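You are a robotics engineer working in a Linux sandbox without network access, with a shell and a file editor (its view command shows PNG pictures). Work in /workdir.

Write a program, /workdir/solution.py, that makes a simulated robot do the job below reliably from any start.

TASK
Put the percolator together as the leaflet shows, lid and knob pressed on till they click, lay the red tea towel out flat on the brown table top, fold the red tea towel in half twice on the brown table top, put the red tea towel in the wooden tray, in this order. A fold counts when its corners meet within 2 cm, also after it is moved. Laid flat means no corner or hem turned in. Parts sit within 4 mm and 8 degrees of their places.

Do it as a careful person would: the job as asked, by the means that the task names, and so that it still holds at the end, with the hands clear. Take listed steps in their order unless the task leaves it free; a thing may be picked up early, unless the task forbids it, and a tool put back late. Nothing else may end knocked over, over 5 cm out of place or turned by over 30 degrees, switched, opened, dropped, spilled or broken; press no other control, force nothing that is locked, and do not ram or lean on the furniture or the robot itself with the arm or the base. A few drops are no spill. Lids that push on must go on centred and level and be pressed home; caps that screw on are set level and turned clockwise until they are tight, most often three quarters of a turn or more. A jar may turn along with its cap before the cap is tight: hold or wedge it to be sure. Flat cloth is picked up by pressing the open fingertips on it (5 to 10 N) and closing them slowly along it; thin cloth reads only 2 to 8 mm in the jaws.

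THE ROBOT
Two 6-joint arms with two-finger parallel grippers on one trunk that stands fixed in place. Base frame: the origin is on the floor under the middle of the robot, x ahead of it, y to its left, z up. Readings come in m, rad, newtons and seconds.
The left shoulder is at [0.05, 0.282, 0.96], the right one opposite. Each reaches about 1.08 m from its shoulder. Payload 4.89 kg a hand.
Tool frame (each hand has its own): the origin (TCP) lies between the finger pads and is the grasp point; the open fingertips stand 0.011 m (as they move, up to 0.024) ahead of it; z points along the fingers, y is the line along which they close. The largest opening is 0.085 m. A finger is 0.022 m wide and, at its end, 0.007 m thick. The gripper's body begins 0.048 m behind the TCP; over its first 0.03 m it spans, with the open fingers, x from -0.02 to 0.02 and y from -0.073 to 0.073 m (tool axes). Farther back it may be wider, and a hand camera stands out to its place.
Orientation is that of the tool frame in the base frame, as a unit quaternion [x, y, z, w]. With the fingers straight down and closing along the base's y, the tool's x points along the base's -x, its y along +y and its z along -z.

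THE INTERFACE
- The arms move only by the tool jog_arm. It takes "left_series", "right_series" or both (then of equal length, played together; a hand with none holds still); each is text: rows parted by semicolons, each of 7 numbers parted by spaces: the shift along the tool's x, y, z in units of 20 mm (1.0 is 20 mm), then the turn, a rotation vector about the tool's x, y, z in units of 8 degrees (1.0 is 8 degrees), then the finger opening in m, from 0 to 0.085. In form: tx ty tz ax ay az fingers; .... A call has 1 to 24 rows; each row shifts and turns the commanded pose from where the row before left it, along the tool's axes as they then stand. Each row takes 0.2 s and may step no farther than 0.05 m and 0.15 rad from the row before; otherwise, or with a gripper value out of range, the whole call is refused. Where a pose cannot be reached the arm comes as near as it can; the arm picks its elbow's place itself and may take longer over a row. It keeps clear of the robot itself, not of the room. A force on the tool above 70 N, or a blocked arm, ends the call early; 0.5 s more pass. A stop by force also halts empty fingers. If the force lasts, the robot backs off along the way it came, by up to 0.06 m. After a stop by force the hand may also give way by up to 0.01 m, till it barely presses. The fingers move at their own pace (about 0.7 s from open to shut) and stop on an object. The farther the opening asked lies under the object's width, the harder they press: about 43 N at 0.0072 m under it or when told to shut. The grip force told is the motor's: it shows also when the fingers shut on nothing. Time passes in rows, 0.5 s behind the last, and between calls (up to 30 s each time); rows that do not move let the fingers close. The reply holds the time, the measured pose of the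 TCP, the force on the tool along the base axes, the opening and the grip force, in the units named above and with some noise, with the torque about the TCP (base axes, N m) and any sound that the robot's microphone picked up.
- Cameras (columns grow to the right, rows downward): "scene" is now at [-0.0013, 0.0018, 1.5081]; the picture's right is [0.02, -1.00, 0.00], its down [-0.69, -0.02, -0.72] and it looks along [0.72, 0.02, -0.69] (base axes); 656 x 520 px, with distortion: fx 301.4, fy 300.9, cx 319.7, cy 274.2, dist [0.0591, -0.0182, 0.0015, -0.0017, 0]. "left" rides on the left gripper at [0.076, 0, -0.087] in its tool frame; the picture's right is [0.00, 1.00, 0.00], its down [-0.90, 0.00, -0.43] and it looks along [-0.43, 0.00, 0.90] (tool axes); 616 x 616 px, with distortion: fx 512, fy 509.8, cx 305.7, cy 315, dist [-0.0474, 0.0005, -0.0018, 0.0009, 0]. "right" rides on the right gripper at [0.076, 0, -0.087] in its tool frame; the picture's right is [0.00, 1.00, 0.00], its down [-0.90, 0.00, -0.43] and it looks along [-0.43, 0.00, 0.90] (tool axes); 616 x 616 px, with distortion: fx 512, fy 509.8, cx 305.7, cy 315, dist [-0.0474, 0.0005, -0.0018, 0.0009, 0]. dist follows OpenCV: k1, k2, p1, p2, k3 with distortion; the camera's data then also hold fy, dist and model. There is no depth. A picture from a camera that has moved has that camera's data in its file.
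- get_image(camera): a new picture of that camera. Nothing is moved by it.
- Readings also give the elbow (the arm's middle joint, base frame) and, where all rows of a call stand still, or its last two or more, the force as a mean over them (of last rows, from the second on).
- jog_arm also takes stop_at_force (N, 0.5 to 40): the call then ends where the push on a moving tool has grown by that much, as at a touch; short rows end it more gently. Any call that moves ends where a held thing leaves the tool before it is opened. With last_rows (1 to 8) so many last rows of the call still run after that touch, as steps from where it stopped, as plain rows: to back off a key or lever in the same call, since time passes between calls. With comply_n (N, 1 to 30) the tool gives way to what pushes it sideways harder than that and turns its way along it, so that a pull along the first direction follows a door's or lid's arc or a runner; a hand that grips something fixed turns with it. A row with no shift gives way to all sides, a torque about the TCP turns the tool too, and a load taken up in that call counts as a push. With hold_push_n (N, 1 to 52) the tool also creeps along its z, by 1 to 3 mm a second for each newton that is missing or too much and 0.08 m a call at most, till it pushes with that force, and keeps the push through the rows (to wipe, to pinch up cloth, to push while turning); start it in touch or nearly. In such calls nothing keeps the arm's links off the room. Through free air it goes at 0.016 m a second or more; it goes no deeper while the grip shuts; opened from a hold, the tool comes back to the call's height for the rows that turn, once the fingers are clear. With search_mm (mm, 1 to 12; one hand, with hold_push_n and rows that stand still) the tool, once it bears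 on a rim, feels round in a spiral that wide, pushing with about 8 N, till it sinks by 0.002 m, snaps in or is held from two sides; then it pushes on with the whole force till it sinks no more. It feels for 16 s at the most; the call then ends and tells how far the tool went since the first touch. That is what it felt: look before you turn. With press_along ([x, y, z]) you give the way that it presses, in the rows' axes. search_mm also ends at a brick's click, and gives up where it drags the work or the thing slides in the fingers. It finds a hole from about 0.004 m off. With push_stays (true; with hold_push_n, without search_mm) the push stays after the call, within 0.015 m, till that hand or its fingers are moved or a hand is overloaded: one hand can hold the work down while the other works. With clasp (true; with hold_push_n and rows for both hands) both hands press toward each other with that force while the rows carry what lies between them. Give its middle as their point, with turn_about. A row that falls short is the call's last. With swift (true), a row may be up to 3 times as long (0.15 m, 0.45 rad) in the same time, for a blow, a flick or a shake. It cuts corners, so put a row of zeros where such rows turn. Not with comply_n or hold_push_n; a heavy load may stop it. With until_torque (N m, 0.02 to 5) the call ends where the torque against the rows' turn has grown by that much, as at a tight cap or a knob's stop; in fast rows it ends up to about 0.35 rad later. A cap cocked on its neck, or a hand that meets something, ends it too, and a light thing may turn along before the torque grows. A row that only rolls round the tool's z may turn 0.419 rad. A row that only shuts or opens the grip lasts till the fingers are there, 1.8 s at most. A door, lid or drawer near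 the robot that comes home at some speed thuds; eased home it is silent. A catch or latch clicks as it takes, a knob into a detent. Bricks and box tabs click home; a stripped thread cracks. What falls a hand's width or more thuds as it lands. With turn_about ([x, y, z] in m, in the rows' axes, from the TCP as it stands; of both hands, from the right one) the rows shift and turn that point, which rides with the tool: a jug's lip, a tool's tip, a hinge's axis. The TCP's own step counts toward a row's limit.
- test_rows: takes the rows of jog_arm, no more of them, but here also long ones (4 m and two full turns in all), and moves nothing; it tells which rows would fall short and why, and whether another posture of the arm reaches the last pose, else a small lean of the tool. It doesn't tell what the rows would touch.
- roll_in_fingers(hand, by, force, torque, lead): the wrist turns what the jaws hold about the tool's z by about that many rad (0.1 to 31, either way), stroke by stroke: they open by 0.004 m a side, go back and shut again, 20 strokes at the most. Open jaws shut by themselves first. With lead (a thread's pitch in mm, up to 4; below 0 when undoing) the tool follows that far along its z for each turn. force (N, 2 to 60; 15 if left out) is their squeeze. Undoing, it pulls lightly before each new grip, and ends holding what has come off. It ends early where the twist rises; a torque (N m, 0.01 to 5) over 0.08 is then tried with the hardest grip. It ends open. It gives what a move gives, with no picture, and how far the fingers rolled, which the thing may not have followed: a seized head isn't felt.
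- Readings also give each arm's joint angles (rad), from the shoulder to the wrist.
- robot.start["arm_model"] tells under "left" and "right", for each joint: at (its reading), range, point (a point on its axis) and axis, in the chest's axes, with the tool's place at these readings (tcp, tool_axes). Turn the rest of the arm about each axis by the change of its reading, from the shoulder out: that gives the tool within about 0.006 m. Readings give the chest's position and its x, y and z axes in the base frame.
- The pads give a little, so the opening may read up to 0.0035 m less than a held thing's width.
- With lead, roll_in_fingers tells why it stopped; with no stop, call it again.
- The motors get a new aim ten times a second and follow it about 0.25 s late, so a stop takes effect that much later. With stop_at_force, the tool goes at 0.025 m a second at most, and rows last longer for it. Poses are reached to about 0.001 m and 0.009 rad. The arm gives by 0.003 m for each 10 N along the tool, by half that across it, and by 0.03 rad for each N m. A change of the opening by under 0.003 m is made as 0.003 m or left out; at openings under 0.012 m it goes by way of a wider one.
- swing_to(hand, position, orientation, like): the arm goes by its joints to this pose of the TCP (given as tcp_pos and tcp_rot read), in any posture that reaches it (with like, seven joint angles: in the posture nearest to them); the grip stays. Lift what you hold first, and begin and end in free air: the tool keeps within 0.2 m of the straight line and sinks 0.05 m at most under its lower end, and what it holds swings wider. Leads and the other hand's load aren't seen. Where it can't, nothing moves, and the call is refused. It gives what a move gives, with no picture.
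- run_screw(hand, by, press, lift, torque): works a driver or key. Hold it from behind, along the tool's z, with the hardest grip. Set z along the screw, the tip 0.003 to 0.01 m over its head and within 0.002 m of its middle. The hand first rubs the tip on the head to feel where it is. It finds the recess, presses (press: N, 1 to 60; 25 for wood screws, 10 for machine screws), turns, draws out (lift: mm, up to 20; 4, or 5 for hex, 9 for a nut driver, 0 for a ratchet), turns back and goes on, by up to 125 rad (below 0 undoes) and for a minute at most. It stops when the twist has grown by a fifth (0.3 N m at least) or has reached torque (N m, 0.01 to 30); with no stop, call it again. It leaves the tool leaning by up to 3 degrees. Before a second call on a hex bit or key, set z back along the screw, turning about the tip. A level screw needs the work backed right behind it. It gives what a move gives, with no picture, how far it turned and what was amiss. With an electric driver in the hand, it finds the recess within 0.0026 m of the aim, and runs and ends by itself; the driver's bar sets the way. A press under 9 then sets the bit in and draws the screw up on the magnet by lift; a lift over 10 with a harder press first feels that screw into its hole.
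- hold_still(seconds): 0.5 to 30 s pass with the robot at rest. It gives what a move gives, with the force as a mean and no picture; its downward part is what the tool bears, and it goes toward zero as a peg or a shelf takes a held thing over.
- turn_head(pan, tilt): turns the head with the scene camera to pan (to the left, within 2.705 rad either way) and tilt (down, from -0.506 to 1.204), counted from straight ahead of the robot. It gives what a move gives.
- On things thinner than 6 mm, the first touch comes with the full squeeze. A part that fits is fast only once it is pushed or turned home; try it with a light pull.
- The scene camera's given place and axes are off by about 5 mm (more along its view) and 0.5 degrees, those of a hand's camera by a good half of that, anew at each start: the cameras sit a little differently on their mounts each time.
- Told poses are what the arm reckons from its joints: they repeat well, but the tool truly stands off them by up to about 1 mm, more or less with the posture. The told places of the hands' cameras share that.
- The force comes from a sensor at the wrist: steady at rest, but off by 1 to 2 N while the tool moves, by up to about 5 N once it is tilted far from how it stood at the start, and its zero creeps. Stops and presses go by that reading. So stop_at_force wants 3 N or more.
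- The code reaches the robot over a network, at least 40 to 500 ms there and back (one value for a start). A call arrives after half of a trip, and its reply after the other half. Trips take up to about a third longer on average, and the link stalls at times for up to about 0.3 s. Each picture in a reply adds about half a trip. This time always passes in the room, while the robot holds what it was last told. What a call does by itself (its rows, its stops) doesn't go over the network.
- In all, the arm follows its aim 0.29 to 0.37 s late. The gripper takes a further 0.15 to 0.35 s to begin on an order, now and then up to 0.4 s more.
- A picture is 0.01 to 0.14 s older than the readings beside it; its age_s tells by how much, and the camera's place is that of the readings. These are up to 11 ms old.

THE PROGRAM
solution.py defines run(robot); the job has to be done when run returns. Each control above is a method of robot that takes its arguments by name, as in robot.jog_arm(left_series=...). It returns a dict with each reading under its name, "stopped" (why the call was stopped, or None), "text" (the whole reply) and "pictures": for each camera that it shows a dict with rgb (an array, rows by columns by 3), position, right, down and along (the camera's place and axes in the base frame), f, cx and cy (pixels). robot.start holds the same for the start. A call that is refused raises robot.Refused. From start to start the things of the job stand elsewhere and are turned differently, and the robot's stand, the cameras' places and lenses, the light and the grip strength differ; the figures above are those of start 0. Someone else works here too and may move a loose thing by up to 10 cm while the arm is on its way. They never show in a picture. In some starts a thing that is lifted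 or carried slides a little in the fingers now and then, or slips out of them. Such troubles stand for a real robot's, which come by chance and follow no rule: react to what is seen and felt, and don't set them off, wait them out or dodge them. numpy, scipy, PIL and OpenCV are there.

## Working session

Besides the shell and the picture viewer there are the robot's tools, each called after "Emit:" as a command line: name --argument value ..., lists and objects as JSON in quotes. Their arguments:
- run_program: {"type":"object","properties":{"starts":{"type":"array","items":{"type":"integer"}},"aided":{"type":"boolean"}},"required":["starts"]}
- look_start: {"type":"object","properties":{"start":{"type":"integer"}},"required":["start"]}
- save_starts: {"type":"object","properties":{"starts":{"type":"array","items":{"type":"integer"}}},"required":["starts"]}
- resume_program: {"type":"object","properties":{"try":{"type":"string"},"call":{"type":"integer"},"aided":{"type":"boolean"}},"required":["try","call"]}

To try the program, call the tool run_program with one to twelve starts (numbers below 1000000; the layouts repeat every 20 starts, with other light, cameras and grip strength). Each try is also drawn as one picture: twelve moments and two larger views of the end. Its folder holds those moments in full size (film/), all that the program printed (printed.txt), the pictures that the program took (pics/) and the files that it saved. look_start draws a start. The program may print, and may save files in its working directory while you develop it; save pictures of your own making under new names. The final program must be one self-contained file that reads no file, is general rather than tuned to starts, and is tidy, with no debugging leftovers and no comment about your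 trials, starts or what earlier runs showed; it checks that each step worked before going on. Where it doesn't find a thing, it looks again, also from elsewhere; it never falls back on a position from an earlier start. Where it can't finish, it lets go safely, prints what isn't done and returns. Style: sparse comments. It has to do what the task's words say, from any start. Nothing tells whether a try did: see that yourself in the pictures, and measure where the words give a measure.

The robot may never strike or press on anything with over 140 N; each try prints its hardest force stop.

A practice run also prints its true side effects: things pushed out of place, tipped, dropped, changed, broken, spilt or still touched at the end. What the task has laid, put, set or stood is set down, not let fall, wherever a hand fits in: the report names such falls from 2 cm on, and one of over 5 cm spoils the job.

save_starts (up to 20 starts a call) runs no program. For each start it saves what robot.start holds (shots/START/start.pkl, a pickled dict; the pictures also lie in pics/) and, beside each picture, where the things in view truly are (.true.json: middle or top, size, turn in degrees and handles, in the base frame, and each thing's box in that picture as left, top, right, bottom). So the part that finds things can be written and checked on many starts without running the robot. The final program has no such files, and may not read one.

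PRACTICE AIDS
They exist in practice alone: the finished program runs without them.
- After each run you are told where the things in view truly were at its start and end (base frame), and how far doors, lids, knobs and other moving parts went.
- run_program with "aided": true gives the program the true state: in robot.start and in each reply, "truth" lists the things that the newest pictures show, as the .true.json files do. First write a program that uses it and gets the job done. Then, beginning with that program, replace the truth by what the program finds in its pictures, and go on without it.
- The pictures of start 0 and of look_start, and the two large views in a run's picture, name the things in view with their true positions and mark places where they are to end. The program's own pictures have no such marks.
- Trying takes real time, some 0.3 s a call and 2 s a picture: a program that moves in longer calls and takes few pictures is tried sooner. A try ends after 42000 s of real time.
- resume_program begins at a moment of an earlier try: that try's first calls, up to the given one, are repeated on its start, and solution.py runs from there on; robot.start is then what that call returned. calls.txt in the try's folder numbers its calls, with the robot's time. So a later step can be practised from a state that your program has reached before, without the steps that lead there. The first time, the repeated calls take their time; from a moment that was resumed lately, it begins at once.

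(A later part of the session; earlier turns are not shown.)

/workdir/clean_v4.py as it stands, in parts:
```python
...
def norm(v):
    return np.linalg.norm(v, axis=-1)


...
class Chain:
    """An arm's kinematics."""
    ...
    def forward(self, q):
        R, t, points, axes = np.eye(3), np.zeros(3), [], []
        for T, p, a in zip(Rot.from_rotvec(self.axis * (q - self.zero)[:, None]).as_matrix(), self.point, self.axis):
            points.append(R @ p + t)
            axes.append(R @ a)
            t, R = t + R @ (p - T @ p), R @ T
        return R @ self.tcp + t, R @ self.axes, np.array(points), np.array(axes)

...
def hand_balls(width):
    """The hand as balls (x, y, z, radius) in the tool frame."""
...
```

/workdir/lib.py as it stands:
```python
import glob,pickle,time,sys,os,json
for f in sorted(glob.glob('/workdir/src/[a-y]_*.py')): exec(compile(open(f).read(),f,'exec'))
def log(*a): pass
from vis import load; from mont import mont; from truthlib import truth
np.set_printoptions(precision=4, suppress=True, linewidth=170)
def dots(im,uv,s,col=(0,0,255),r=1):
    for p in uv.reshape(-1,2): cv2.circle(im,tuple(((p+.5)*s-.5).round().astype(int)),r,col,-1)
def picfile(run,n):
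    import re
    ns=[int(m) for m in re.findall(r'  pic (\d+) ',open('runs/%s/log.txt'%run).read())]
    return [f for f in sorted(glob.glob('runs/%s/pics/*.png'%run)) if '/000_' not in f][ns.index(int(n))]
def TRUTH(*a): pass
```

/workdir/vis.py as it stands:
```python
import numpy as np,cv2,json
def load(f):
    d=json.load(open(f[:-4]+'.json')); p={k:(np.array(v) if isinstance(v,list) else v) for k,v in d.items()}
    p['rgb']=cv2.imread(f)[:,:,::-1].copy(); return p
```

```bash
cd /workdir; cat src/g_towel.py
```

```text
# Handling cloth

SPAN, INSET, FLAP, HOLDS = 0.044, 0.013, 0.045, 0.001
# spot: where the jaws shut; sweep: how far they travel to it while they shut; R: the tool's axes; span: the opening before;
# rise: how much higher the inner finger stands than the outer one, which travels
Pinch = namedtuple("Pinch", "spot sweep R span rise")


    """The towel has to be looked at anew."""


def flat3(xy):
    return np.r_[xy[:2], 0.0]


def facing(camera_side, lean=0.0):
    """Fingers down with the camera toward this side, leaning by lean away from it."""
    return tool(heading(-np.asarray(camera_side)), lean)


def on_tips(xy, R, height, width=0.0):
    """The TCP's place for the fingertips at this place and height over the table."""
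    return at(xy - R[:2, 2] * tip_ahead(width), height + tip_drop(R, width))


def trailing(R, way, degrees):
    """The tool tipped so that its fingertips lag behind on this way."""
    return turn(flat3(left_of(way)), degrees) @ R


def shutting(pinch, share, height):
    """The tool's pose when this share of the pinch is made."""
    tilt = np.arcsin(np.clip(pinch.rise / (pinch.span * (1 - share) + 0.01), -0.35, 0.35))
    R = trailing(pinch.R, -pinch.sweep, np.degrees(tilt))
    return on_tips(pinch.spot - pinch.sweep * (1 - share), R, height, pinch.span * (1 - share)), R


class ClothHands:
    def __init__(self, rig, posts):
        self.rig, self.hands, self.posts = rig, (rig.left, rig.right), posts
        self.tray, self.tray_from_afar, self.centre, self.holders = None, None, np.array([0.88, 0.1]), []

    @property
    def free(self):
        return [hand for hand in self.hands if hand not in self.holders]

    def fly(self, goals):
        """Takes the free hands to their poses from above; one that has none gets out of the way."""
        routes = {}
        for hand in self.free:
            pos, R, width = goals.get(hand) or (at((0.6, 0.45 * hand.side), 0.36), tool(), OPEN)
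            height = 0.22 if min(pos[1], hand.pos[1]) < self.posts[0][1] + 0.2 else 0.12
            routes[hand] = [hand.leaning(at(hand.pos, max(hand.pos[2] - TABLE, height)), hand.R),
                            (*hand.leaning(at(pos, max(pos[2] - TABLE, height)), R), width), (pos, R)]
        if routes and not self.rig.glide(routes):
            for hand in self.free:
                hand.move((hand.pos + [-0.02, 0.08 * hand.side, 0.05],), hand.leaning(at((0.62, 0.4 * hand.side), 0.3), tool()))
            raise Again("the way was blocked")

    def overlook(self, centre):
        x = np.clip(centre[0] - 0.075, 0.66, 0.72)
        R = tool(0, np.clip(np.degrees(np.arctan((centre[0] - 0.075 - x) / 0.47)), 0, 25))
        y = np.clip(centre[1], -0.15, 0.25)
        self.fly({hand: (*hand.leaning(at((x, y + 0.13 * hand.side), 0.38), R), OPEN) for hand in self.free})
        return [hand.look() for hand in self.free]

    def survey(self):
        for retry in (self.centre, (0.78, 0.0), (0.95, 0.1), (0.85, 0.35), (0.8, -0.2)):
            sight = see_towel(self.overlook(retry))
            if sight and not sight.whole and not self.holders:
                sight = see_towel(self.overlook(sight.centre))
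            if sight:
                self.centre = sight.centre
                log("sight", sight.whole, sight.centre, [(t.at.round(3).tolist(), round(t.angle), round(t.score, 2)) for t in sight.tips], TRUTH("red tea towel"))
                return sight
        raise Trouble("the towel was not found")

    def find_tray(self):
        """Notes where the tray stands; gives the view of it."""
        self.tray_from_afar = self.rig.scene()
        guess = see_tray(self.tray_from_afar)
        for x, y in ([guess.centre] if guess else []) + [(0.87, 0.42), (0.87, 0.62), (0.87, 0.25)]:
            self.fly({self.rig.left: (at((min(x - 0.1, 0.76), y), 0.36), tool(0, 8), OPEN)})
            view = self.rig.left.look()
            self.tray = see_tray(view)
            if self.tray:
                return view
        raise Trouble("the tray was not found")

    def tray_has_moved(self):
        """Follows the tray with the head's camera, which tells a change of place better than the place itself."""
        view = self.rig.scene()
        shift = shift_of(self.tray, self.tray_from_afar, view)
        log("tray shift", shift)
        self.tray, self.tray_from_afar = self.tray._replace(centre=self.tray.centre + shift), view
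        return norm(shift) > 0.005

    def rim(self):
        corners = corners_of(self.tray)
        return np.vstack([np.linspace(a, b, 30) for a, b in zip(corners, np.roll(corners, 1, 0))])

    def room(self, depth=1.0):
        """The span of y in which the hands are clear of the percolator and of the tray, up to this x."""
        rim = self.rim()
        return self.posts[0][1] + 0.16, min(rim[rim[:, 0] < depth, 1].min(initial=1) - 0.03, 0.3)

    def obstacles(self):
        return self.posts + [(*p, 0.002, 0.03) for p in self.rim()]

    def fits(self, hand, pinch):
        posts = self.obstacles() + [(*pinch.spot, 5, -0.006)]
        first, last = shutting(pinch, 0, 0), shutting(pinch, 1, 0)
        return (min(pinch.spot[0], (pinch.spot - 2 * pinch.sweep)[0]) > FRONT + 0.016
                and min(clearance(*first, pinch.span, posts), clearance(*last, 0, posts)) > 0.003
                and hand.reaches((first[0] + UP * 0.1, first[1]), first, last))

    def aim(self, hand, spot, sweep, sides, span=SPAN, leans=(0, 10, -10, 20, -20, 30, -30), rise=0):
        """A pinch there that the hand can make, with its camera toward one of these sides."""
        options = (Pinch(spot, sweep, facing(side, lean), span, rise) for lean in leans for side in sides)
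        return next((pinch for pinch in options if self.fits(hand, pinch)), None)

    def level(self, pinches):
        """Rocks the open jaws on the cloth, to feel how much higher it lies under the inner finger."""
        def rock(rises):
            rows = {}
            for hand, p in pinches.items():
                pos, R = shutting(p._replace(rise=rises[hand]), 0, 0)
                spin = Rot.from_matrix(hand.R.T @ R).as_rotvec()
                rows[hand] = [(hand.pos + flat3(pos - hand.pos) * s, hand.R @ Rot.from_rotvec(spin * s).as_matrix(), p.span)
                              for s in np.minimum(np.arange(1, 10) / 3, 1)]
            self.rig.play(rows, hold_push_n=7)
            return {hand: hand.pos[2] + 0.0001 * hand.force[2] - tip_drop(hand.R, p.span) for hand, p in pinches.items()}

        outer, inner = rock(dict.fromkeys(pinches, 0.006)), rock(dict.fromkeys(pinches, -0.005))
        rises = {}
        for hand, p in pinches.items():
            rise = np.clip(inner[hand] - outer[hand], -0.005, 0.006)
            rises[hand] = next((r for r in (rise, rise / 2, rise / 4) if hand.reaches(shutting(p._replace(rise=r), 1, 0.02))), 0)
        log("level", [round(r * 1000, 1) for r in rises.values()], [round((z - TABLE) * 1000, 1) for z in outer.values()])
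        rock(rises)
        return {hand: p._replace(rise=rises[hand]) for hand, p in pinches.items()}

    def shut(self, pinches, push, start):
        """Presses the fingertips on the cloth and shuts them along it; the fingers follow their orders two rows after the arm."""
        rows = {}
        for hand, p in pinches.items():
            first = np.clip(1 - hand.width / p.span, 0, 1)
            shares = np.r_[[first] * start, np.linspace(first, 1, 10)[1:], 1, 1, 1]
            lift = UP * (hand.pos - shutting(p, first, -0.002 * first)[0])[2]
            poses = [shutting(p, made, -0.002 * made) for made in shares]
            rows[hand] = [(pos + lift, R, p.span * (1 - asked)) for (pos, R), asked in zip(poses, shares[2:])]
        return self.rig.play(rows, hold_push_n=push)

    def come_down(self, pinches, sight):
        """Brings the open fingertips down to the cloth, if it still lies as it was seen."""
        self.fly({hand: (*shutting(p, 0, 0.07), p.span) for hand, p in pinches.items()})
        if any(has_moved(sight, hand.look(), p.spot) for hand, p in pinches.items()):
            raise Again("the towel was moved")
        self.rig.glide({hand: [shutting(p, 0, 0.007)] for hand, p in pinches.items()}, speed=0.07)

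    def pinch(self, pinches, sight, push=7):
        """Pinches the cloth up; True if each of these hands holds it."""
        self.come_down(pinches, sight)
        SHOT("over", pinches)
        if any(p.sweep.any() for p in pinches.values()):
            pinches = self.level(pinches)
        for start in (8, 4, 4):
            if self.shut(pinches, push, start):
                break
        SHOT("shut", pinches)
        self.rig.glide({hand: [(hand.pos + UP * (0.006 + 0.0005 * push), None, 0)] for hand in pinches}, speed=0.05)
        SHOT("lifted", pinches)
        self.holders += [hand for hand in pinches if hand.width > HOLDS]
        return all(hand in self.holders for hand in pinches)

    def carry(self, routes, **options):
        """Moves the hands that hold the towel, and makes sure that they still do."""
        arrived = self.rig.glide(routes, **options)
        held = [hand for hand in self.holders if hand.width > HOLDS]
        if held != self.holders:
            self.holders = held
            raise Again("the towel slipped")
        return arrived

    def lead(self, routes, speed):
        if not self.carry(routes, speed=speed):
            raise Again("the way was blocked")

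    def hang(self, ends, upright, way, run, height, lean):
        """Lifts the towel and wheels it round to where a lay along this way begins."""
        axes = {hand: trailing(upright[hand], way, lean) for hand in ends}
        first, last = np.array([hand.pos for hand in ends]), np.array([on_tips(end - way * run, axes[hand], height) for hand, end in ends.items()])
        before, after = first - first.mean(0), last - last.mean(0)
        spin = (heading(after[0]) - heading(before[0]) + 180) % 360 - 180
        routes = {hand: [hand.leaning(hand.pos + UP * 0.04, hand.R)] for hand in ends}
        for s, risen in ((0.2, 0.6), (0.45, 1), (0.7, 1), (1, 1)):
            places = (1 - s) * (first.mean(0) + before @ turn(UP, spin * s).T) + s * (last.mean(0) + after @ turn(UP, spin * (s - 1)).T)
            places[:, 2] = first[:, 2] + (last - first)[:, 2] * risen
            for i, hand in enumerate(ends):
                R = axes_of((1 - s) * hand.angles(first[i], hand.R) + s * hand.angles(last[i], axes[hand]))
                routes[hand].append(hand.leaning(places[i], R))
        self.lead(routes, 0.15)
        self.rig.wait()
        SCENE("hung", ends)

    def stretch(self):
        """Draws the hands apart till the cloth is taut; gives their distance."""
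        left, right = self.hands
        spare = (0.45 - norm(left.pos - right.pos)) / 2
        self.carry({hand: [(hand.pos + Y * hand.side * spare,)] for hand in self.hands}, speed=0.01, ease=0, stop_at_force=4)
        log("taut", norm(left.pos - right.pos), left.force, right.force)
        return norm(left.pos - right.pos)

    def sweep(self, ends, upright, way, steps, speed=0.12):
        """Leads the hands along the way to their ends; a step is (distance before the end, height, lean)."""
        def pose(hand, back, height, lean):
            R = trailing(upright[hand], way, lean)
            return on_tips(ends[hand] - way * back, R, height), R

        self.lead({hand: [pose(hand, *step) for step in steps] for hand in ends}, speed)

    def let_go(self, hands, side=None, width=0.035):
        """Opens the jaws, toward this side alone if one is given, and draws the hands back."""
        if hands:
            SHOT("down", hands)
            aside = {hand: 0 * UP if side is None else hand.R[:, 1] * np.sign(hand.R[:2, 1] @ side) * width / 2 for hand in hands}
            self.rig.play({hand: [(hand.pos + aside[hand] * s, hand.R, width * s) for s in (0.25, 0.5, 0.75, 1, 1, 1)] for hand in hands})
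            self.holders = [hand for hand in self.holders if hand not in hands]
            SHOT("opened", hands)
            self.rig.glide({hand: [(hand.pos - 0.055 * hand.R[:, 2],)] for hand in hands}, speed=0.07)

    def stroke_off(self, ends, upright, way):
        """Lets go of a hem with the outer fingers pressed on it, and strokes it out along the way."""
        steps = [(0, -20, 0)] * 3 + [(0.001 * i, lean, 0) for i, lean in enumerate((-13, -6, 0, 6, 12), 1)]
        steps += [(0.005 + FLAP * s, 12, SPAN * min(1, 2 * s)) for s in np.linspace(0, 1, 13)[1:]]
        rows = {hand: [] for hand in ends}
        for hand, end in ends.items():
            for on, lean, width in steps:
                R = trailing(upright[hand], way, lean)
                rows[hand].append((on_tips(end + way * (on - width / 2) + Y[:2] * hand.side * 0.06 * on, R, 0.004, width), R, width))
        SHOT("down", ends)
        self.holders = []
        self.rig.play(rows, hold_push_n=4)
        SHOT("smoothed", ends)
        self.rig.glide({hand: [(hand.pos + UP * 0.04,)] for hand in ends}, speed=0.06)

    def iron(self, edge, out):
        """Holds the cloth down with one finger, and strokes out over its edge with the other."""
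        strokes = ((hand, self.aim(hand, edge - 0.052 * out, -span / 2 * out, (left_of(out), -left_of(out)), span, rise=-0.001))
                   for span in (0.082, 0.07, 0.058) for hand in sorted(self.hands, key=lambda h: -h.side * edge[1]))
        hand, stroke = next((pair for pair in strokes if pair[1]), (None, None))
        log("iron", edge, out, stroke and stroke.span)
        if stroke:
            self.fly({hand: (*shutting(stroke, 1, 0.06), 0)})
            hand.move(shutting(stroke, 1, 0.006), speed=0.07)
            SHOT("anchored", [hand])
            shares = np.r_[[1] * 6, np.linspace(1, 0, 15)[1:], 0, 0, 0, 0]
            self.rig.play({hand: [(*shutting(stroke, made, 0.006), stroke.span * (1 - asked)) for made, asked in zip(shares, shares[2:])]},
                          hold_push_n=4)
            SHOT("swept", [hand])
            hand.shift(UP * 0.05, speed=0.06)
```

```bash
cd /workdir; ls runs | tail -12; for s in 300 303; do echo == $s; cat runs/066_start$s/printed.txt | cut -c1-300; grep -n -E "EMULATE|right |INVERTED|FITTED|!!|stood|STOP" runs/066_start$s/log.txt | cut -c1-330 | head -50; done
```

```text
064_start1057
064_start1058
064_start1059
065_start1048
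066_start300
066_start301
066_start302
066_start303
066_start304
066_start305
066_start306
066_start307
== 300
Done. [0, 0]
17: 22.6   !! 14 ['stopped in row 5 (right hand): the held thing left the tool; the commanded pose is now the measured one']
29: 50.2   !! 30 ["stopped in row 6 (right hand): the force on the tool changed by as much as was asked; the commanded pose now lies on the row's line, as far along as the tool go"]
33: 53.3 FITTED pump stem {'centre': [0.915, -0.201, 0.802], 'tilt': 0, 'foot_top_z': [0.744, 0.86]}
48: 90.2   !! 53 ["stopped in row 14 (right hand): the force on the tool changed by as much as was asked; the commanded pose now lies on the row's line, as far along as the tool g"]
52: 94.6 FITTED basket {'centre': [0.915, -0.2, 0.824], 'tilt': 0, 'foot_top_z': [0.805, 0.843]}
59:104.0 EMULATE
60:104.0 right [ 0.6697 -0.0195  0.7671] [ 29.382   40.3989   0.     -35.9843] [ 0.6543 -0.1409  0.7609] [-42.5    -73.6122   0.     -30.    ] [ 0.67   -0.15    0.7612] [ 0.6124 -0.3536  0.7071]
65:129.4   !! 74 ['stopped in row 1 (right hand): the held thing left the tool; the commanded pose is now the measured one']
66:132.6   !! 76 ["right hand out of reach, approached as far as the arm can: row 4 (row 4: the arm would meet the robot's body; short by 0.006 m and 0.0 rad)"]
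67:135.4   !! 77 ['stopped in row 1 (right hand): the force on the tool passed its limit at 189 N (the readings are from after the stop); the commanded pose is now the measured on']
68:136.9   !! 78 ['the right forearm leant on something, up to 85 N', 'hardest press of base, trunk or arm so far: 69 N', 'stopped in row 2 (right hand): the force on the tool passed its limit at 192 N (the readings are from after the stop); the commanded pose is now the measured on']
69:138.8   !! 79 ['hardest press of base, trunk or arm so far: 69 N']
71:138.8 INVERTED spreader disc {'centre': [0.701, -0.168, 0.747], 'tilt': 0, 'foot_top_z': [0.74, 0.754]}
72:142.5   !! 81 ['hardest press of base, trunk or arm so far: 69 N']
73:145.7   !! 82 ['hardest press of base, trunk or arm so far: 69 N']
76:148.1   !! 84 ['hardest press of base, trunk or arm so far: 69 N']
77:150.8   !! 85 ['hardest press of base, trunk or arm so far: 69 N']
80:155.3   !! 87 ['hardest press of base, trunk or arm so far: 69 N']
82:157.4   !! 89 ['hardest press of base, trunk or arm so far: 69 N']
86:163.0   !! 91 ['hardest press of base, trunk or arm so far: 69 N']
89:164.8   !! 93 ['hardest press of base, trunk or arm so far: 69 N']
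90:166.2   !! 94 ['hardest press of base, trunk or arm so far: 69 N']
92:167.8   !! 95 ['hardest press of base, trunk or arm so far: 69 N']
93:170.9   !! 96 ['hardest press of base, trunk or arm so far: 69 N']
97:172.9   !! 98 ['hardest press of base, trunk or arm so far: 69 N']
98:175.0   !! 99 ['hardest press of base, trunk or arm so far: 69 N']
99:176.7   !! 100 ['hardest press of base, trunk or arm so far: 69 N', "stopped in row 4 (right hand): the force on the tool changed by as much as was asked; the commanded pose now lies on the row's line, as far along as the tool go"]
101:178.1   !! 101 ['hardest press of base, trunk or arm so far: 69 N']
102:179.8   !! 102 ['hardest press of base, trunk or arm so far: 69 N']
105:179.8 FITTED spreader disc {'centre': [0.915, -0.199, 0.85], 'tilt': 0, 'foot_top_z': [0.843, 0.857]}
106:182.9   !! 104 ['hardest press of base, trunk or arm so far: 69 N']
109:186.7   !! 106 ['hardest press of base, trunk or arm so far: 69 N']
111:188.8   !! 108 ['hardest press of base, trunk or arm so far: 69 N']
115:188.8 EMULATE
116:188.8 right [ 0.7209 -0.3631  0.782 ] [-37.1496  33.4077   0.      47.9801] [ 0.6543 -0.291   0.7715] [-42.5    -73.6122   0.     -30.    ] [ 0.67   -0.3     0.7718] [ 0.6124 -0.3536  0.7071]
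117:193.9   !! 110 ['hardest press of base, trunk or arm so far: 69 N']
118:195.3   !! 111 ['hardest press of base, trunk or arm so far: 69 N']
119:199.2   !! 112 ['hardest press of base, trunk or arm so far: 69 N']
120:201.2   !! 113 ['hardest press of base, trunk or arm so far: 69 N']
121:202.7   !! 114 ['hardest press of base, trunk or arm so far: 69 N']
122:204.9   !! 115 ['hardest press of base, trunk or arm so far: 69 N']
124:206.5   !! 116 ['hardest press of base, trunk or arm so far: 69 N']
128:208.4   !! 118 ['hardest press of base, trunk or arm so far: 69 N', 'stopped in row 4 (right hand): the held thing left the tool; the commanded pose is now the measured one']
129:209.9   !! 119 ['hardest press of base, trunk or arm so far: 69 N']
130:211.7   !! 120 ['hardest press of base, trunk or arm so far: 69 N']
131:213.5   !! 121 ['hardest press of base, trunk or arm so far: 69 N']
132:215.2   !! 122 ['hardest press of base, trunk or arm so far: 69 N']
133:216.8   !! 123 ['hardest press of base, trunk or arm so far: 69 N']
135:216.8 INVERTED lid {'centre': [0.711, -0.373, 0.754], 'tilt': 0, 'foot_top_z': [0.74, 0.769]}
136:221.6   !! 125 ['hardest press of base, trunk or arm so far: 69 N']
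== 303
Stopped spreader disc Trouble('the spreader disc was not found') [180]
20: 29.6   !! 17 ["stopped in row 6 (right hand): the force on the tool changed by as much as was asked; the commanded pose now lies on the row's line, as far along as the tool go"]
24: 34.1 FITTED pump stem {'centre': [0.926, -0.186, 0.802], 'tilt': 0, 'foot_top_z': [0.744, 0.86]}
31: 55.7   !! 31 ["stopped in row 14 (right hand): the force on the tool changed by as much as was asked; the commanded pose now lies on the row's line, as far along as the tool g"]
35: 58.9 FITTED basket {'centre': [0.928, -0.186, 0.824], 'tilt': 0, 'foot_top_z': [0.805, 0.843]}
42: 68.6 EMULATE
43: 68.6 right [ 0.7077 -0.0688  0.7671] [ 37.1496  33.4077   0.     -47.9801] [ 0.6543 -0.2009  0.7609] [-42.5    -73.6122   0.     -30.    ] [ 0.67   -0.21    0.7612] [ 0.6124 -0.3536  0.7071]
49: 97.0 upright [(array([ 0.6543, -0.2004,  0.7747]), 15.5, array([ 2., -2.,  1.]))] {'own_corners': [[0.765, 0.14, 0.741], [0.853, 0.179, 0.741], [0.994, 0.188, 0.741], [0.893, 0.044, 0.741]], 'lies_open': 0.29, 'top_z': 0.801} 
50:101.5   !! 53 ["stopped in row 14 (right hand): the force on the tool changed by as much as was asked; the commanded pose now lies on the row's line, as far along as the tool g"]
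51:101.5 stood [ 0.2191  0.4246 -7.3788] [ 2.1 -1.   0.9] {'centre': [0.675, -0.212, 0.759], 'tilt': 135, 'foot_top_z': [0.73, 0.788]}
52:108.2   !! 56 ['stopped in row 1 (right hand): the force on the tool passed its limit at 122 N (the readings are from after the stop); the commanded pose is now the measured on']
53:109.4   !! 57 ['stopped in row 3 (right hand): the force on the tool passed its limit at 119 N (the readings are from after the stop); the commanded pose is now the measured on']
54:111.3   !! 58 ['stopped in row 3 (right hand): the force on the tool passed its limit at 218 N (the readings are from after the stop); the commanded pose is now the measured on']
56:111.3 INVERTED spreader disc {'centre': [0.698, -0.211, 0.747], 'tilt': 180, 'foot_top_z': [0.74, 0.754]}
57:113.2   !! 60 ['stopped in row 3 (right hand): the force on the tool passed its limit at 117 N (the readings are from after the stop); the commanded pose is now the measured on']
60:115.0   !! 62 ['stopped in row 3 (right hand): the force on the tool passed its limit at 110 N (the readings are from after the stop); the commanded pose is now the measured on']
61:116.5   !! 63 ['the right forearm leant on something, up to 598 N', 'hardest press of base, trunk or arm so far: 421 N', 'stopped in row 4 (right hand): the force on the tool passed its limit at 500 N (the readings are from after the stop); the commanded pose is now the measured on']
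64:119.5   !! 65 ['the right forearm leant on something, up to 54 N', 'hardest press of base, trunk or arm so far: 421 N', 'stopped in row 3 (right hand): the arm was blocked (hand on something outside); the commanded pose is now the measured one']
67:122.6   !! 67 ['the right forearm leant on something, up to 25 N', 'hardest press of base, trunk or arm so far: 421 N', 'stopped in row 3 (right hand): the force on the tool passed its limit at 109 N (the readings are from after the stop); the commanded pose is now the measured on']
70:125.7   !! 69 ['hardest press of base, trunk or arm so far: 421 N', 'stopped in row 3 (right hand): the force on the tool passed its limit at 88 N (the readings are from after the stop); the commanded pose is now the measured one']
73:128.9   !! 71 ['hardest press of base, trunk or arm so far: 421 N', 'stopped in row 3 (right hand): the force on the tool passed its limit at 92 N (the readings are from after the stop); the commanded pose is now the measured one']
76:132.1   !! 73 ['hardest press of base, trunk or arm so far: 421 N', 'stopped in row 3 (right hand): the force on the tool passed its limit at 89 N (the readings are from after the stop); the commanded pose is now the measured one']
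79:135.6   !! 75 ['hardest press of base, trunk or arm so far: 421 N', 'stopped in row 3 (right hand): the force on the tool passed its limit at 94 N (the readings are from after the stop); the commanded pose is now the measured one']
82:138.6   !! 77 ['hardest press of base, trunk or arm so far: 421 N', 'stopped in row 3 (right hand): the force on the tool passed its limit at 90 N (the readings are from after the stop); the commanded pose is now the measured one']
85:141.8   !! 79 ['hardest press of base, trunk or arm so far: 421 N', 'stopped in row 3 (right hand): the force on the tool passed its limit at 88 N (the readings are from after the stop); the commanded pose is now the measured one']
88:145.0   !! 81 ['the right forearm leant on something, up to 323 N', 'hardest press of base, trunk or arm so far: 421 N', 'stopped in row 3 (right hand): the force on the tool passed its limit at 316 N (the readings are from after the stop); the commanded pose is now the measured on']
91:146.7   !! 83 ['hardest press of base, trunk or arm so far: 421 N', 'stopped in row 3 (right hand): the force on the tool passed its limit at 249 N (the readings are from after the stop); the commanded pose is now the measured on']
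93:148.6   !! 85 ['hardest press of base, trunk or arm so far: 421 N', 'stopped in row 3 (right hand): the force on the tool passed its limit at 111 N (the readings are from after the stop); the commanded pose is now the measured on']
97:148.6 STOP Trouble('the spreader disc was not found')
```

```bash
cd /workdir; ls runs/066_start303; sed -n '50,60p' runs/066_start303/calls.txt | cut -c1-600; cat res2.py; ls runs/066_start303/film; python3 - <<'E'
import pickle,numpy as np,glob
s=pickle.load(open(sorted(glob.glob('shots/*/start.pkl'))[0],'rb'))
m=s['arm_model']['right']
for k,v in m.items(): print(k,np.round(np.array(v,float),3).tolist() if not isinstance(v,str) else v)
E
```

```text
calls.txt
film
film.png
log.txt
pics
printed.txt
solution.py
50 95.4 s jog_arm
51 97.0 s jog_arm
52 97.3 s get_image
53 101.5 s jog_arm
54 103.0 s jog_arm
55 104.9 s jog_arm
56 108.2 s jog_arm
57 109.4 s jog_arm
58 111.3 s jog_arm
59 111.7 s get_image
60 113.2 s jog_arm
# res.py RUN devfile : builds solution.py for resume_program (embeds arm model, camera seats, pot and tray)
import sys,re
exec(open('lib.py').read())
run='runs/'+sys.argv[1]; n=int(run.split('start')[-1])%20
st=pickle.load(open('shots/%d/start.pkl'%n,'rb'))
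seats={c:[a.tolist() for a in camera_seat(load(run+'/pics/000_%s.png'%c))] for c in('left','right')}

pot,spout='[0.85,-0.44,0.74]','0.0'
T=truth(n)['wooden tray inside']
def plain(o):
    if isinstance(o,dict): return {k:plain(v) for k,v in o.items()}
    return o.tolist() if hasattr(o,'tolist') else o
pre='''
_MODEL=%r
_SEATS=%r
def resumed(robot):
    global camera_seat
    spy=Spy(robot); start=dict(robot.hold_still(seconds=0.5)); start['arm_model']=_MODEL; start['pictures']={'left':'left','right':'right'}
    spy.start=start; camera_seat=lambda c:[np.array(a) for a in _SEATS[c]]
    rig=Rig(spy)
    for h in (rig.left,rig.right): h.asked=min(OPEN,h.width) if h.width>0.009 else 0
    pot=Assembly(rig); pot.places[POT.name]=np.array(%s); pot.spout=%s; pot.done=list(PARTS)
    towel=Towel(rig,pot.pot_posts()); towel.tray=Oblong(np.array(%r),toward(%r),*TRAY); towel.centre=np.array([0.77,0.0])
    return rig,pot,towel
'''%(plain(st['arm_model']),seats,pot,spout,T['top'][:2],T['yaw']+90)
src=''.join(open(f).read() for f in sorted(glob.glob('src/[a-y]_*.py')))
open('solution.py','w').write(src+open('dev/dbg.py').read()+pre+open(sys.argv[2]).read())
00_0s.png
01_12s.png
02_24s.png
03_38s.png
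04_50s.png
05_62s.png
06_80s.png
07_95s.png
08_108s.png
09_119s.png
10_136s.png
11_149s.png
at [-0.032, -0.024, 0.0, 1.714, 1.691, 1.571, -0.034]
range [[-2.967, 2.967], [-1.658, 1.955], [0.0, 0.0], [0.035, 2.862], [-1.152, 4.765], [-2.967, 2.967], [-3.054, 3.054]]
point [[0.06, -0.42, 0.0], [0.064, -0.282, 0.0], [0.064, -0.282, 0.0], [0.05, -0.413, 0.425], [0.439, -0.425, 0.378], [0.443, -0.298, 0.378], [0.543, -0.302, 0.278]]
axis [[0.0, 0.0, 1.0], [0.032, 1.0, 0.0], [0.0, 0.0, 0.0], [0.032, 1.0, 0.0], [-0.032, -1.0, 0.0], [-1.0, 0.032, -0.001], [0.001, -0.0, -1.0]]
slides [0.0, 0.0, 0.0, 0.0, 0.0, 0.0, 0.0]
tcp [0.543, -0.302, 0.136]
tool_axes [[-1.0, -0.001, -0.001], [-0.001, 1.0, -0.0], [0.001, -0.0, -1.0]]
```

```bash
cd /workdir; cat > solution.py <<'E'
def run(robot):
    s = robot.start
    for k in ('time', 'right_tcp_pos', 'right_tcp_rot', 'right_joint angles', 'right_elbow', 'right_width', 'right_contact_force'):
        print(k, s.get(k))
    for rows in ("0 0 0 0 0 0 0.085", "0 0 0 0 0 0 0.036", "0 0 -0.5 0 0 0 0.036", "0 0 -1.5 0 0 0 0.036", "0 0 0.5 0 0 0 0.085", "0 0 1.5 0 0 0 0.085"):
        print(rows, '->', robot.test_rows(right_series=rows)['text'])
E
```

```text
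(no output)
```

Emit:
resume_program --try "066_start303" --call 55

```text
start 303: the program ran to its end; ended at 107 s after 6 calls; force stops 0; side effects: none; picture: runs/067_start303/film.png
truly, at the start (base frame, m): percolator pot middle [0.928, -0.189, 0.802], turned -78.0 degrees; pump stem middle [0.8, -0.069, 0.798], turned -72.0 degrees; grounds basket middle [0.894, -0.329, 0.759], turned -173.0 degrees; spreader disc middle [0.698, -0.061, 0.747], turned -41.0 degrees; percolator lid middle [0.686, -0.38, 0.754], turned -41.0 degrees; lid knob middle [0.809, -0.163, 0.753], turned -136.0 degrees; red tea towel middle [0.848, 0.129, 0.758], its own corners [[0.765, 0.14, 0.741], [0.853, 0.179, 0.741], [0.994, 0.188, 0.741], [0.893, 0.044, 0.741]], 29% lying open; wooden tray inside top [0.886, 0.357, 0.744], turned -92.0 degrees
truly, at the end (base frame, m): 
time 104.9
right_tcp_pos [0.6202, -0.1811, 0.7572]
right_tcp_rot [0.187, 0.712, -0.175, 0.654]
right_joint angles [0.525, 1.318, 0.0, 1.682, 4.405, 2.609, 0.136]
right_elbow [0.4121, -0.2069, 1.067]
right_width 0.0356
right_contact_force [2.1, -1.7, 0.4]
0 0 0 0 0 0 0.085 -> every row is in reach
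0 0 0 0 0 0 0.036 -> every row is in reach
0 0 -0.5 0 0 0 0.036 -> right hand would fall short: row 1 (row 1: the arm would meet the robot's body; short by 0.01 m and 0.0 rad; no clear posture reaches the last pose from here; it does with the tool turned by [0.07, 0.175, -0.192] rad about the base axes)
0 0 -1.5 0 0 0 0.036 -> right hand would fall short: row 1 (row 1: the arm would meet the robot's body; short by 0.03 m and 0.0 rad; no clear posture reaches the last pose from here; it does with the tool turned by [0.07, 0.175, -0.192] rad about the base axes)
0 0 0.5 0 0 0 0.085 -> every row is in reach
0 0 1.5 0 0 0 0.085 -> every row is in reach
```

Emit:
resume_program --try "066_start303" --call 56

```text
start 303: the program ran to its end; ended at 110 s after 6 calls; force stops 1, the hardest at 122 N; side effects: none; picture: runs/068_start303/film.png
truly, at the start (base frame, m): percolator pot middle [0.928, -0.189, 0.802], turned -78.0 degrees; pump stem middle [0.8, -0.069, 0.798], turned -72.0 degrees; grounds basket middle [0.894, -0.329, 0.759], turned -173.0 degrees; spreader disc middle [0.698, -0.061, 0.747], turned -41.0 degrees; percolator lid middle [0.686, -0.38, 0.754], turned -41.0 degrees; lid knob middle [0.809, -0.163, 0.753], turned -136.0 degrees; red tea towel middle [0.848, 0.129, 0.758], its own corners [[0.765, 0.14, 0.741], [0.853, 0.179, 0.741], [0.994, 0.188, 0.741], [0.893, 0.044, 0.741]], 29% lying open; wooden tray inside top [0.886, 0.357, 0.744], turned -92.0 degrees
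truly, at the end (base frame, m): percolator pot middle [0.928, -0.189, 0.802], turned -78.0 degrees; grounds basket middle [0.928, -0.186, 0.824], turned -164.0 degrees; lid knob middle [0.809, -0.163, 0.753], turned -136.0 degrees; red tea towel middle [0.848, 0.129, 0.758], its own corners [[0.765, 0.14, 0.741], [0.853, 0.179, 0.741], [0.994, 0.188, 0.741], [0.893, 0.044, 0.741]], 29% lying open; wooden tray inside top [0.886, 0.357, 0.744], turned -92.0 degrees
time 108.2
right_tcp_pos [0.65, -0.1728, 0.7529]
right_tcp_rot [0.194, 0.716, -0.191, 0.642]
right_joint angles [0.518, 1.328, 0.0, 1.592, 4.281, 2.632, 0.159]
right_elbow [0.415, -0.2099, 1.0621]
right_width 0.0842
right_contact_force [53.8, 22.6, 52.5]
0 0 0 0 0 0 0.085 -> every row is in reach
0 0 0 0 0 0 0.036 -> every row is in reach
0 0 -0.5 0 0 0 0.036 -> every row is in reach
0 0 -1.5 0 0 0 0.036 -> every row is in reach
0 0 0.5 0 0 0 0.085 -> every row is in reach
0 0 1.5 0 0 0 0.085 -> every row is in reach
```

View /workdir/runs/066_start303/film/08_108s.png

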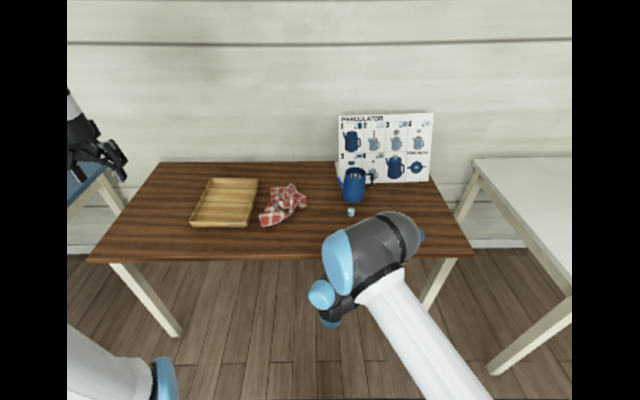

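```bash
cd /workdir; cp clean_v4.py solution.py; cat lib.py; cat > t73.py <<'E'
exec(open('lib.py').read())
st=pickle.load(open('shots/3/start.pkl','rb'))
c=Chain(st['arm_model']['right'],np.array(st['chest position']))
def gap(q,w):
    p,R,pts,ax=c.forward(np.array(q))
    b=hand_balls(w); C=p+b[:,:3]@R.T
    line=np.linspace(pts[2],pts[3],40)
    d=norm(C[:,None]-line).min(1)-b[:,3]
    return p.round(3),round(d.min(),4),b[d.argmin()],pts[2:].round(3).tolist()
for q in([0.525,1.318,1.682,4.405,2.609,0.136],[0.518,1.328,1.592,4.281,2.632,0.159]):
    for w in(0.036,0.085): print(gap(q,w))
E
python3 t73.py; grep -l -E "passed its limit|was blocked" runs/*/log.txt | tr '\n' ' '
```

```text
import glob,pickle,time,sys,os,json
for f in sorted(glob.glob('/workdir/src/[a-y]_*.py')): exec(compile(open(f).read(),f,'exec'))
def log(*a): pass
from vis import load; from mont import mont; from truthlib import truth
np.set_printoptions(precision=4, suppress=True, linewidth=170)
def dots(im,uv,s,col=(0,0,255),r=1):
    for p in uv.reshape(-1,2): cv2.circle(im,tuple(((p+.5)*s-.5).round().astype(int)),r,col,-1)
def picfile(run,n):
    import re
    ns=[int(m) for m in re.findall(r'  pic (\d+) ',open('runs/%s/log.txt'%run).read())]
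    return [f for f in sorted(glob.glob('runs/%s/pics/*.png'%run)) if '/000_' not in f][ns.index(int(n))]
def TRUTH(*a): pass
(array([ 0.62 , -0.181,  0.757]), np.float64(0.0448), array([ 0.   ,  0.   , -0.16 ,  0.045]), [[0.412, -0.208, 1.066], [0.46, -0.18, 0.678], [0.397, -0.07, 0.678], [0.497, -0.111, 0.769]])
(array([ 0.62 , -0.181,  0.757]), np.float64(0.0448), array([ 0.   ,  0.   , -0.16 ,  0.045]), [[0.412, -0.208, 1.066], [0.46, -0.18, 0.678], [0.397, -0.07, 0.678], [0.497, -0.111, 0.769]])
(array([ 0.65 , -0.173,  0.753]), np.float64(0.0508), array([ 0.   ,  0.   , -0.16 ,  0.045]), [[0.415, -0.21, 1.062], [0.49, -0.167, 0.68], [0.427, -0.057, 0.68], [0.529, -0.099, 0.768]])
(array([ 0.65 , -0.173,  0.753]), np.float64(0.0508), array([ 0.   ,  0.   , -0.16 ,  0.045]), [[0.415, -0.21, 1.062], [0.49, -0.167, 0.68], [0.427, -0.057, 0.68], [0.529, -0.099, 0.768]])
runs/021_start55/log.txt runs/029_start55/log.txt runs/033_start101/log.txt runs/044_start206/log.txt runs/045_start213/log.txt runs/045_start215/log.txt runs/045_start216/log.txt runs/045_start220/log.txt runs/066_start300/log.txt runs/066_start303/log.txt 
```

```bash
cd /workdir; for r in 021_start55 029_start55 033_start101 044_start206 045_start213 045_start215 045_start216 045_start220; do echo "== $r: $(tail -1 runs/$r/printed.txt | cut -c1-150)"; grep -B2 -E "passed its limit|was blocked" runs/$r/log.txt | cut -c1-200 | head -9; done
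```

```text
== 021_start55: 
398.9 AGAIN the pinch did not take both layers
400.1   !! 31 ['left hand out of reach, approached as far as the arm can: row 2 (row 2: joint 3 at its end (1 is at the shoulder); short by 0.011 m and 0.0 rad)']
406.8 AGAIN the way was blocked
== 029_start55: 
406.9 opened [(array([ 0.6458, -0.1117,  0.7733]), 24.0, array([-0.,  1., -1.])), (array([ 0.8241, -0.1118,  0.7719]), 24.4, array([0., 1., 0.]))] {'own_corners': [[0.624, 0.007, 0.741], [0.622, 0.007
411.3   !! 51 ['left hand out of reach, approached as far as the arm can: row 5 (row 5: the arm would meet the other arm; short by 0.006 m and 0.0 rad)', 'right hand out of reach, approached as far as
422.8 AGAIN the way was blocked
== 033_start101: CAP
325.3 lifted [(array([0.9054, 0.185 , 0.7691]), 6.0, array([ 0., -2.,  0.]))] {'own_corners': [[0.881, 0.201, 0.741], [0.804, 0.067, 0.741], [0.759, -0.132, 0.741], [0.879, -0.204, 0.747]], 'lies_open
326.6   !! 190 ['left hand out of reach, approached as far as the arm can: row 2 (row 2: joint 3 at its end (1 is at the shoulder); short by 0.023 m and 0.0 rad)']
326.6 AGAIN the way was blocked
--
402.1 lifted [(array([0.9198, 0.1659, 0.7706]), 3.9, array([-0., -0.,  0.]))] {'own_corners': [[0.9, 0.189, 0.741], [0.808, 0.065, 0.741], [0.797, -0.201, 0.741], [0.883, -0.215, 0.761]], 'lies_open':
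403.5   !! 233 ['left hand out of reach, approached as far as the arm can: row 2 (row 2: joint 3 at its end (1 is at the shoulder); short by 0.022 m and 0.0 rad)']
403.5 AGAIN the way was blocked
== 044_start206: Stopped Trouble('the knob is not in its place')
318.9   pic 148 right
318.9 examine knob [0. 0. 0.] [0. 0. 1.] 0 0.0 {'centre': [0.826, -0.514, 0.755], 'tilt': 90, 'foot_top_z': [0.736, 0.774]}
325.8   !! 149 ['stops so far: 1, the hardest at 101 N', 'stopped in row 22 (right hand): the force on the tool passed its limit at 101 N (the readings are from after the stop); the commanded pose is 
--
373.7   pic 172 right
373.7 examine knob [0. 0. 0.] [0. 0. 1.] 0 0.0 {'centre': [0.826, -0.514, 0.755], 'tilt': 90, 'foot_top_z': [0.736, 0.774]}
380.7   !! 173 ['stops so far: 2, the hardest at 101 N', 'stopped in row 22 (right hand): the force on the tool passed its limit at 86 N (the readings are from after the stop); the commanded pose is n
--
393.5   pic 181 right
== 045_start213: Stopped Trouble('the knob would not go into its place')
 13.0 locate pump stem 0.02 [0.877  0.0052 0.7399] 0.86
 16.9 down [-0.2897 -0.4209 -0.2441] [-0.2  0.4  1.7]
 26.9   !! 15 ['the right forearm leant on something, up to 61 N', 'stops so far: 1', 'stopped in row 6 (right hand): the arm was blocked (forearm on something outside); the commanded pose is now the 
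== 045_start215: Stopped Trouble('the knob was not found')
140.5 locate basket 0.02 [ 0.8869 -0.4507  0.7401] 1.0
145.9 down [ 0.1034 -0.1817  0.7202] [-0.1  0.1  0.6]
157.4   !! 74 ['the right forearm leant on something, up to 75 N', 'hardest press of base, trunk or arm so far: 73 N', 'stops so far: 1', 'stopped in row 7 (right hand): the arm was blocked (forearm o
== 045_start216: Stopped Trouble('the knob was not found')
 78.6 locate basket 0.02 [ 0.7948 -0.274   0.7407] 0.96
 82.0 down [ 1.0542 -0.1128  0.5243] [-1.   0.7  1.7]
 92.5   !! 50 ['the right forearm leant on something, up to 87 N', 'hardest press of base, trunk or arm so far: 48 N', 'stops so far: 1', 'stopped in row 6 (right hand): the arm was blocked (forearm o
== 045_start220: Stopped Trouble('the knob was not found')
139.2 locate basket 0.02 [ 0.9472 -0.4024  0.7409] 0.98
143.3 down [-0.3717  0.0712 -0.8511] [-0.1  0.4  0.3]
154.7   !! 73 ['the right forearm leant on something, up to 34 N', 'stops so far: 1', 'stopped in row 7 (right hand): the arm was blocked; the commanded pose is now the measured one']
```

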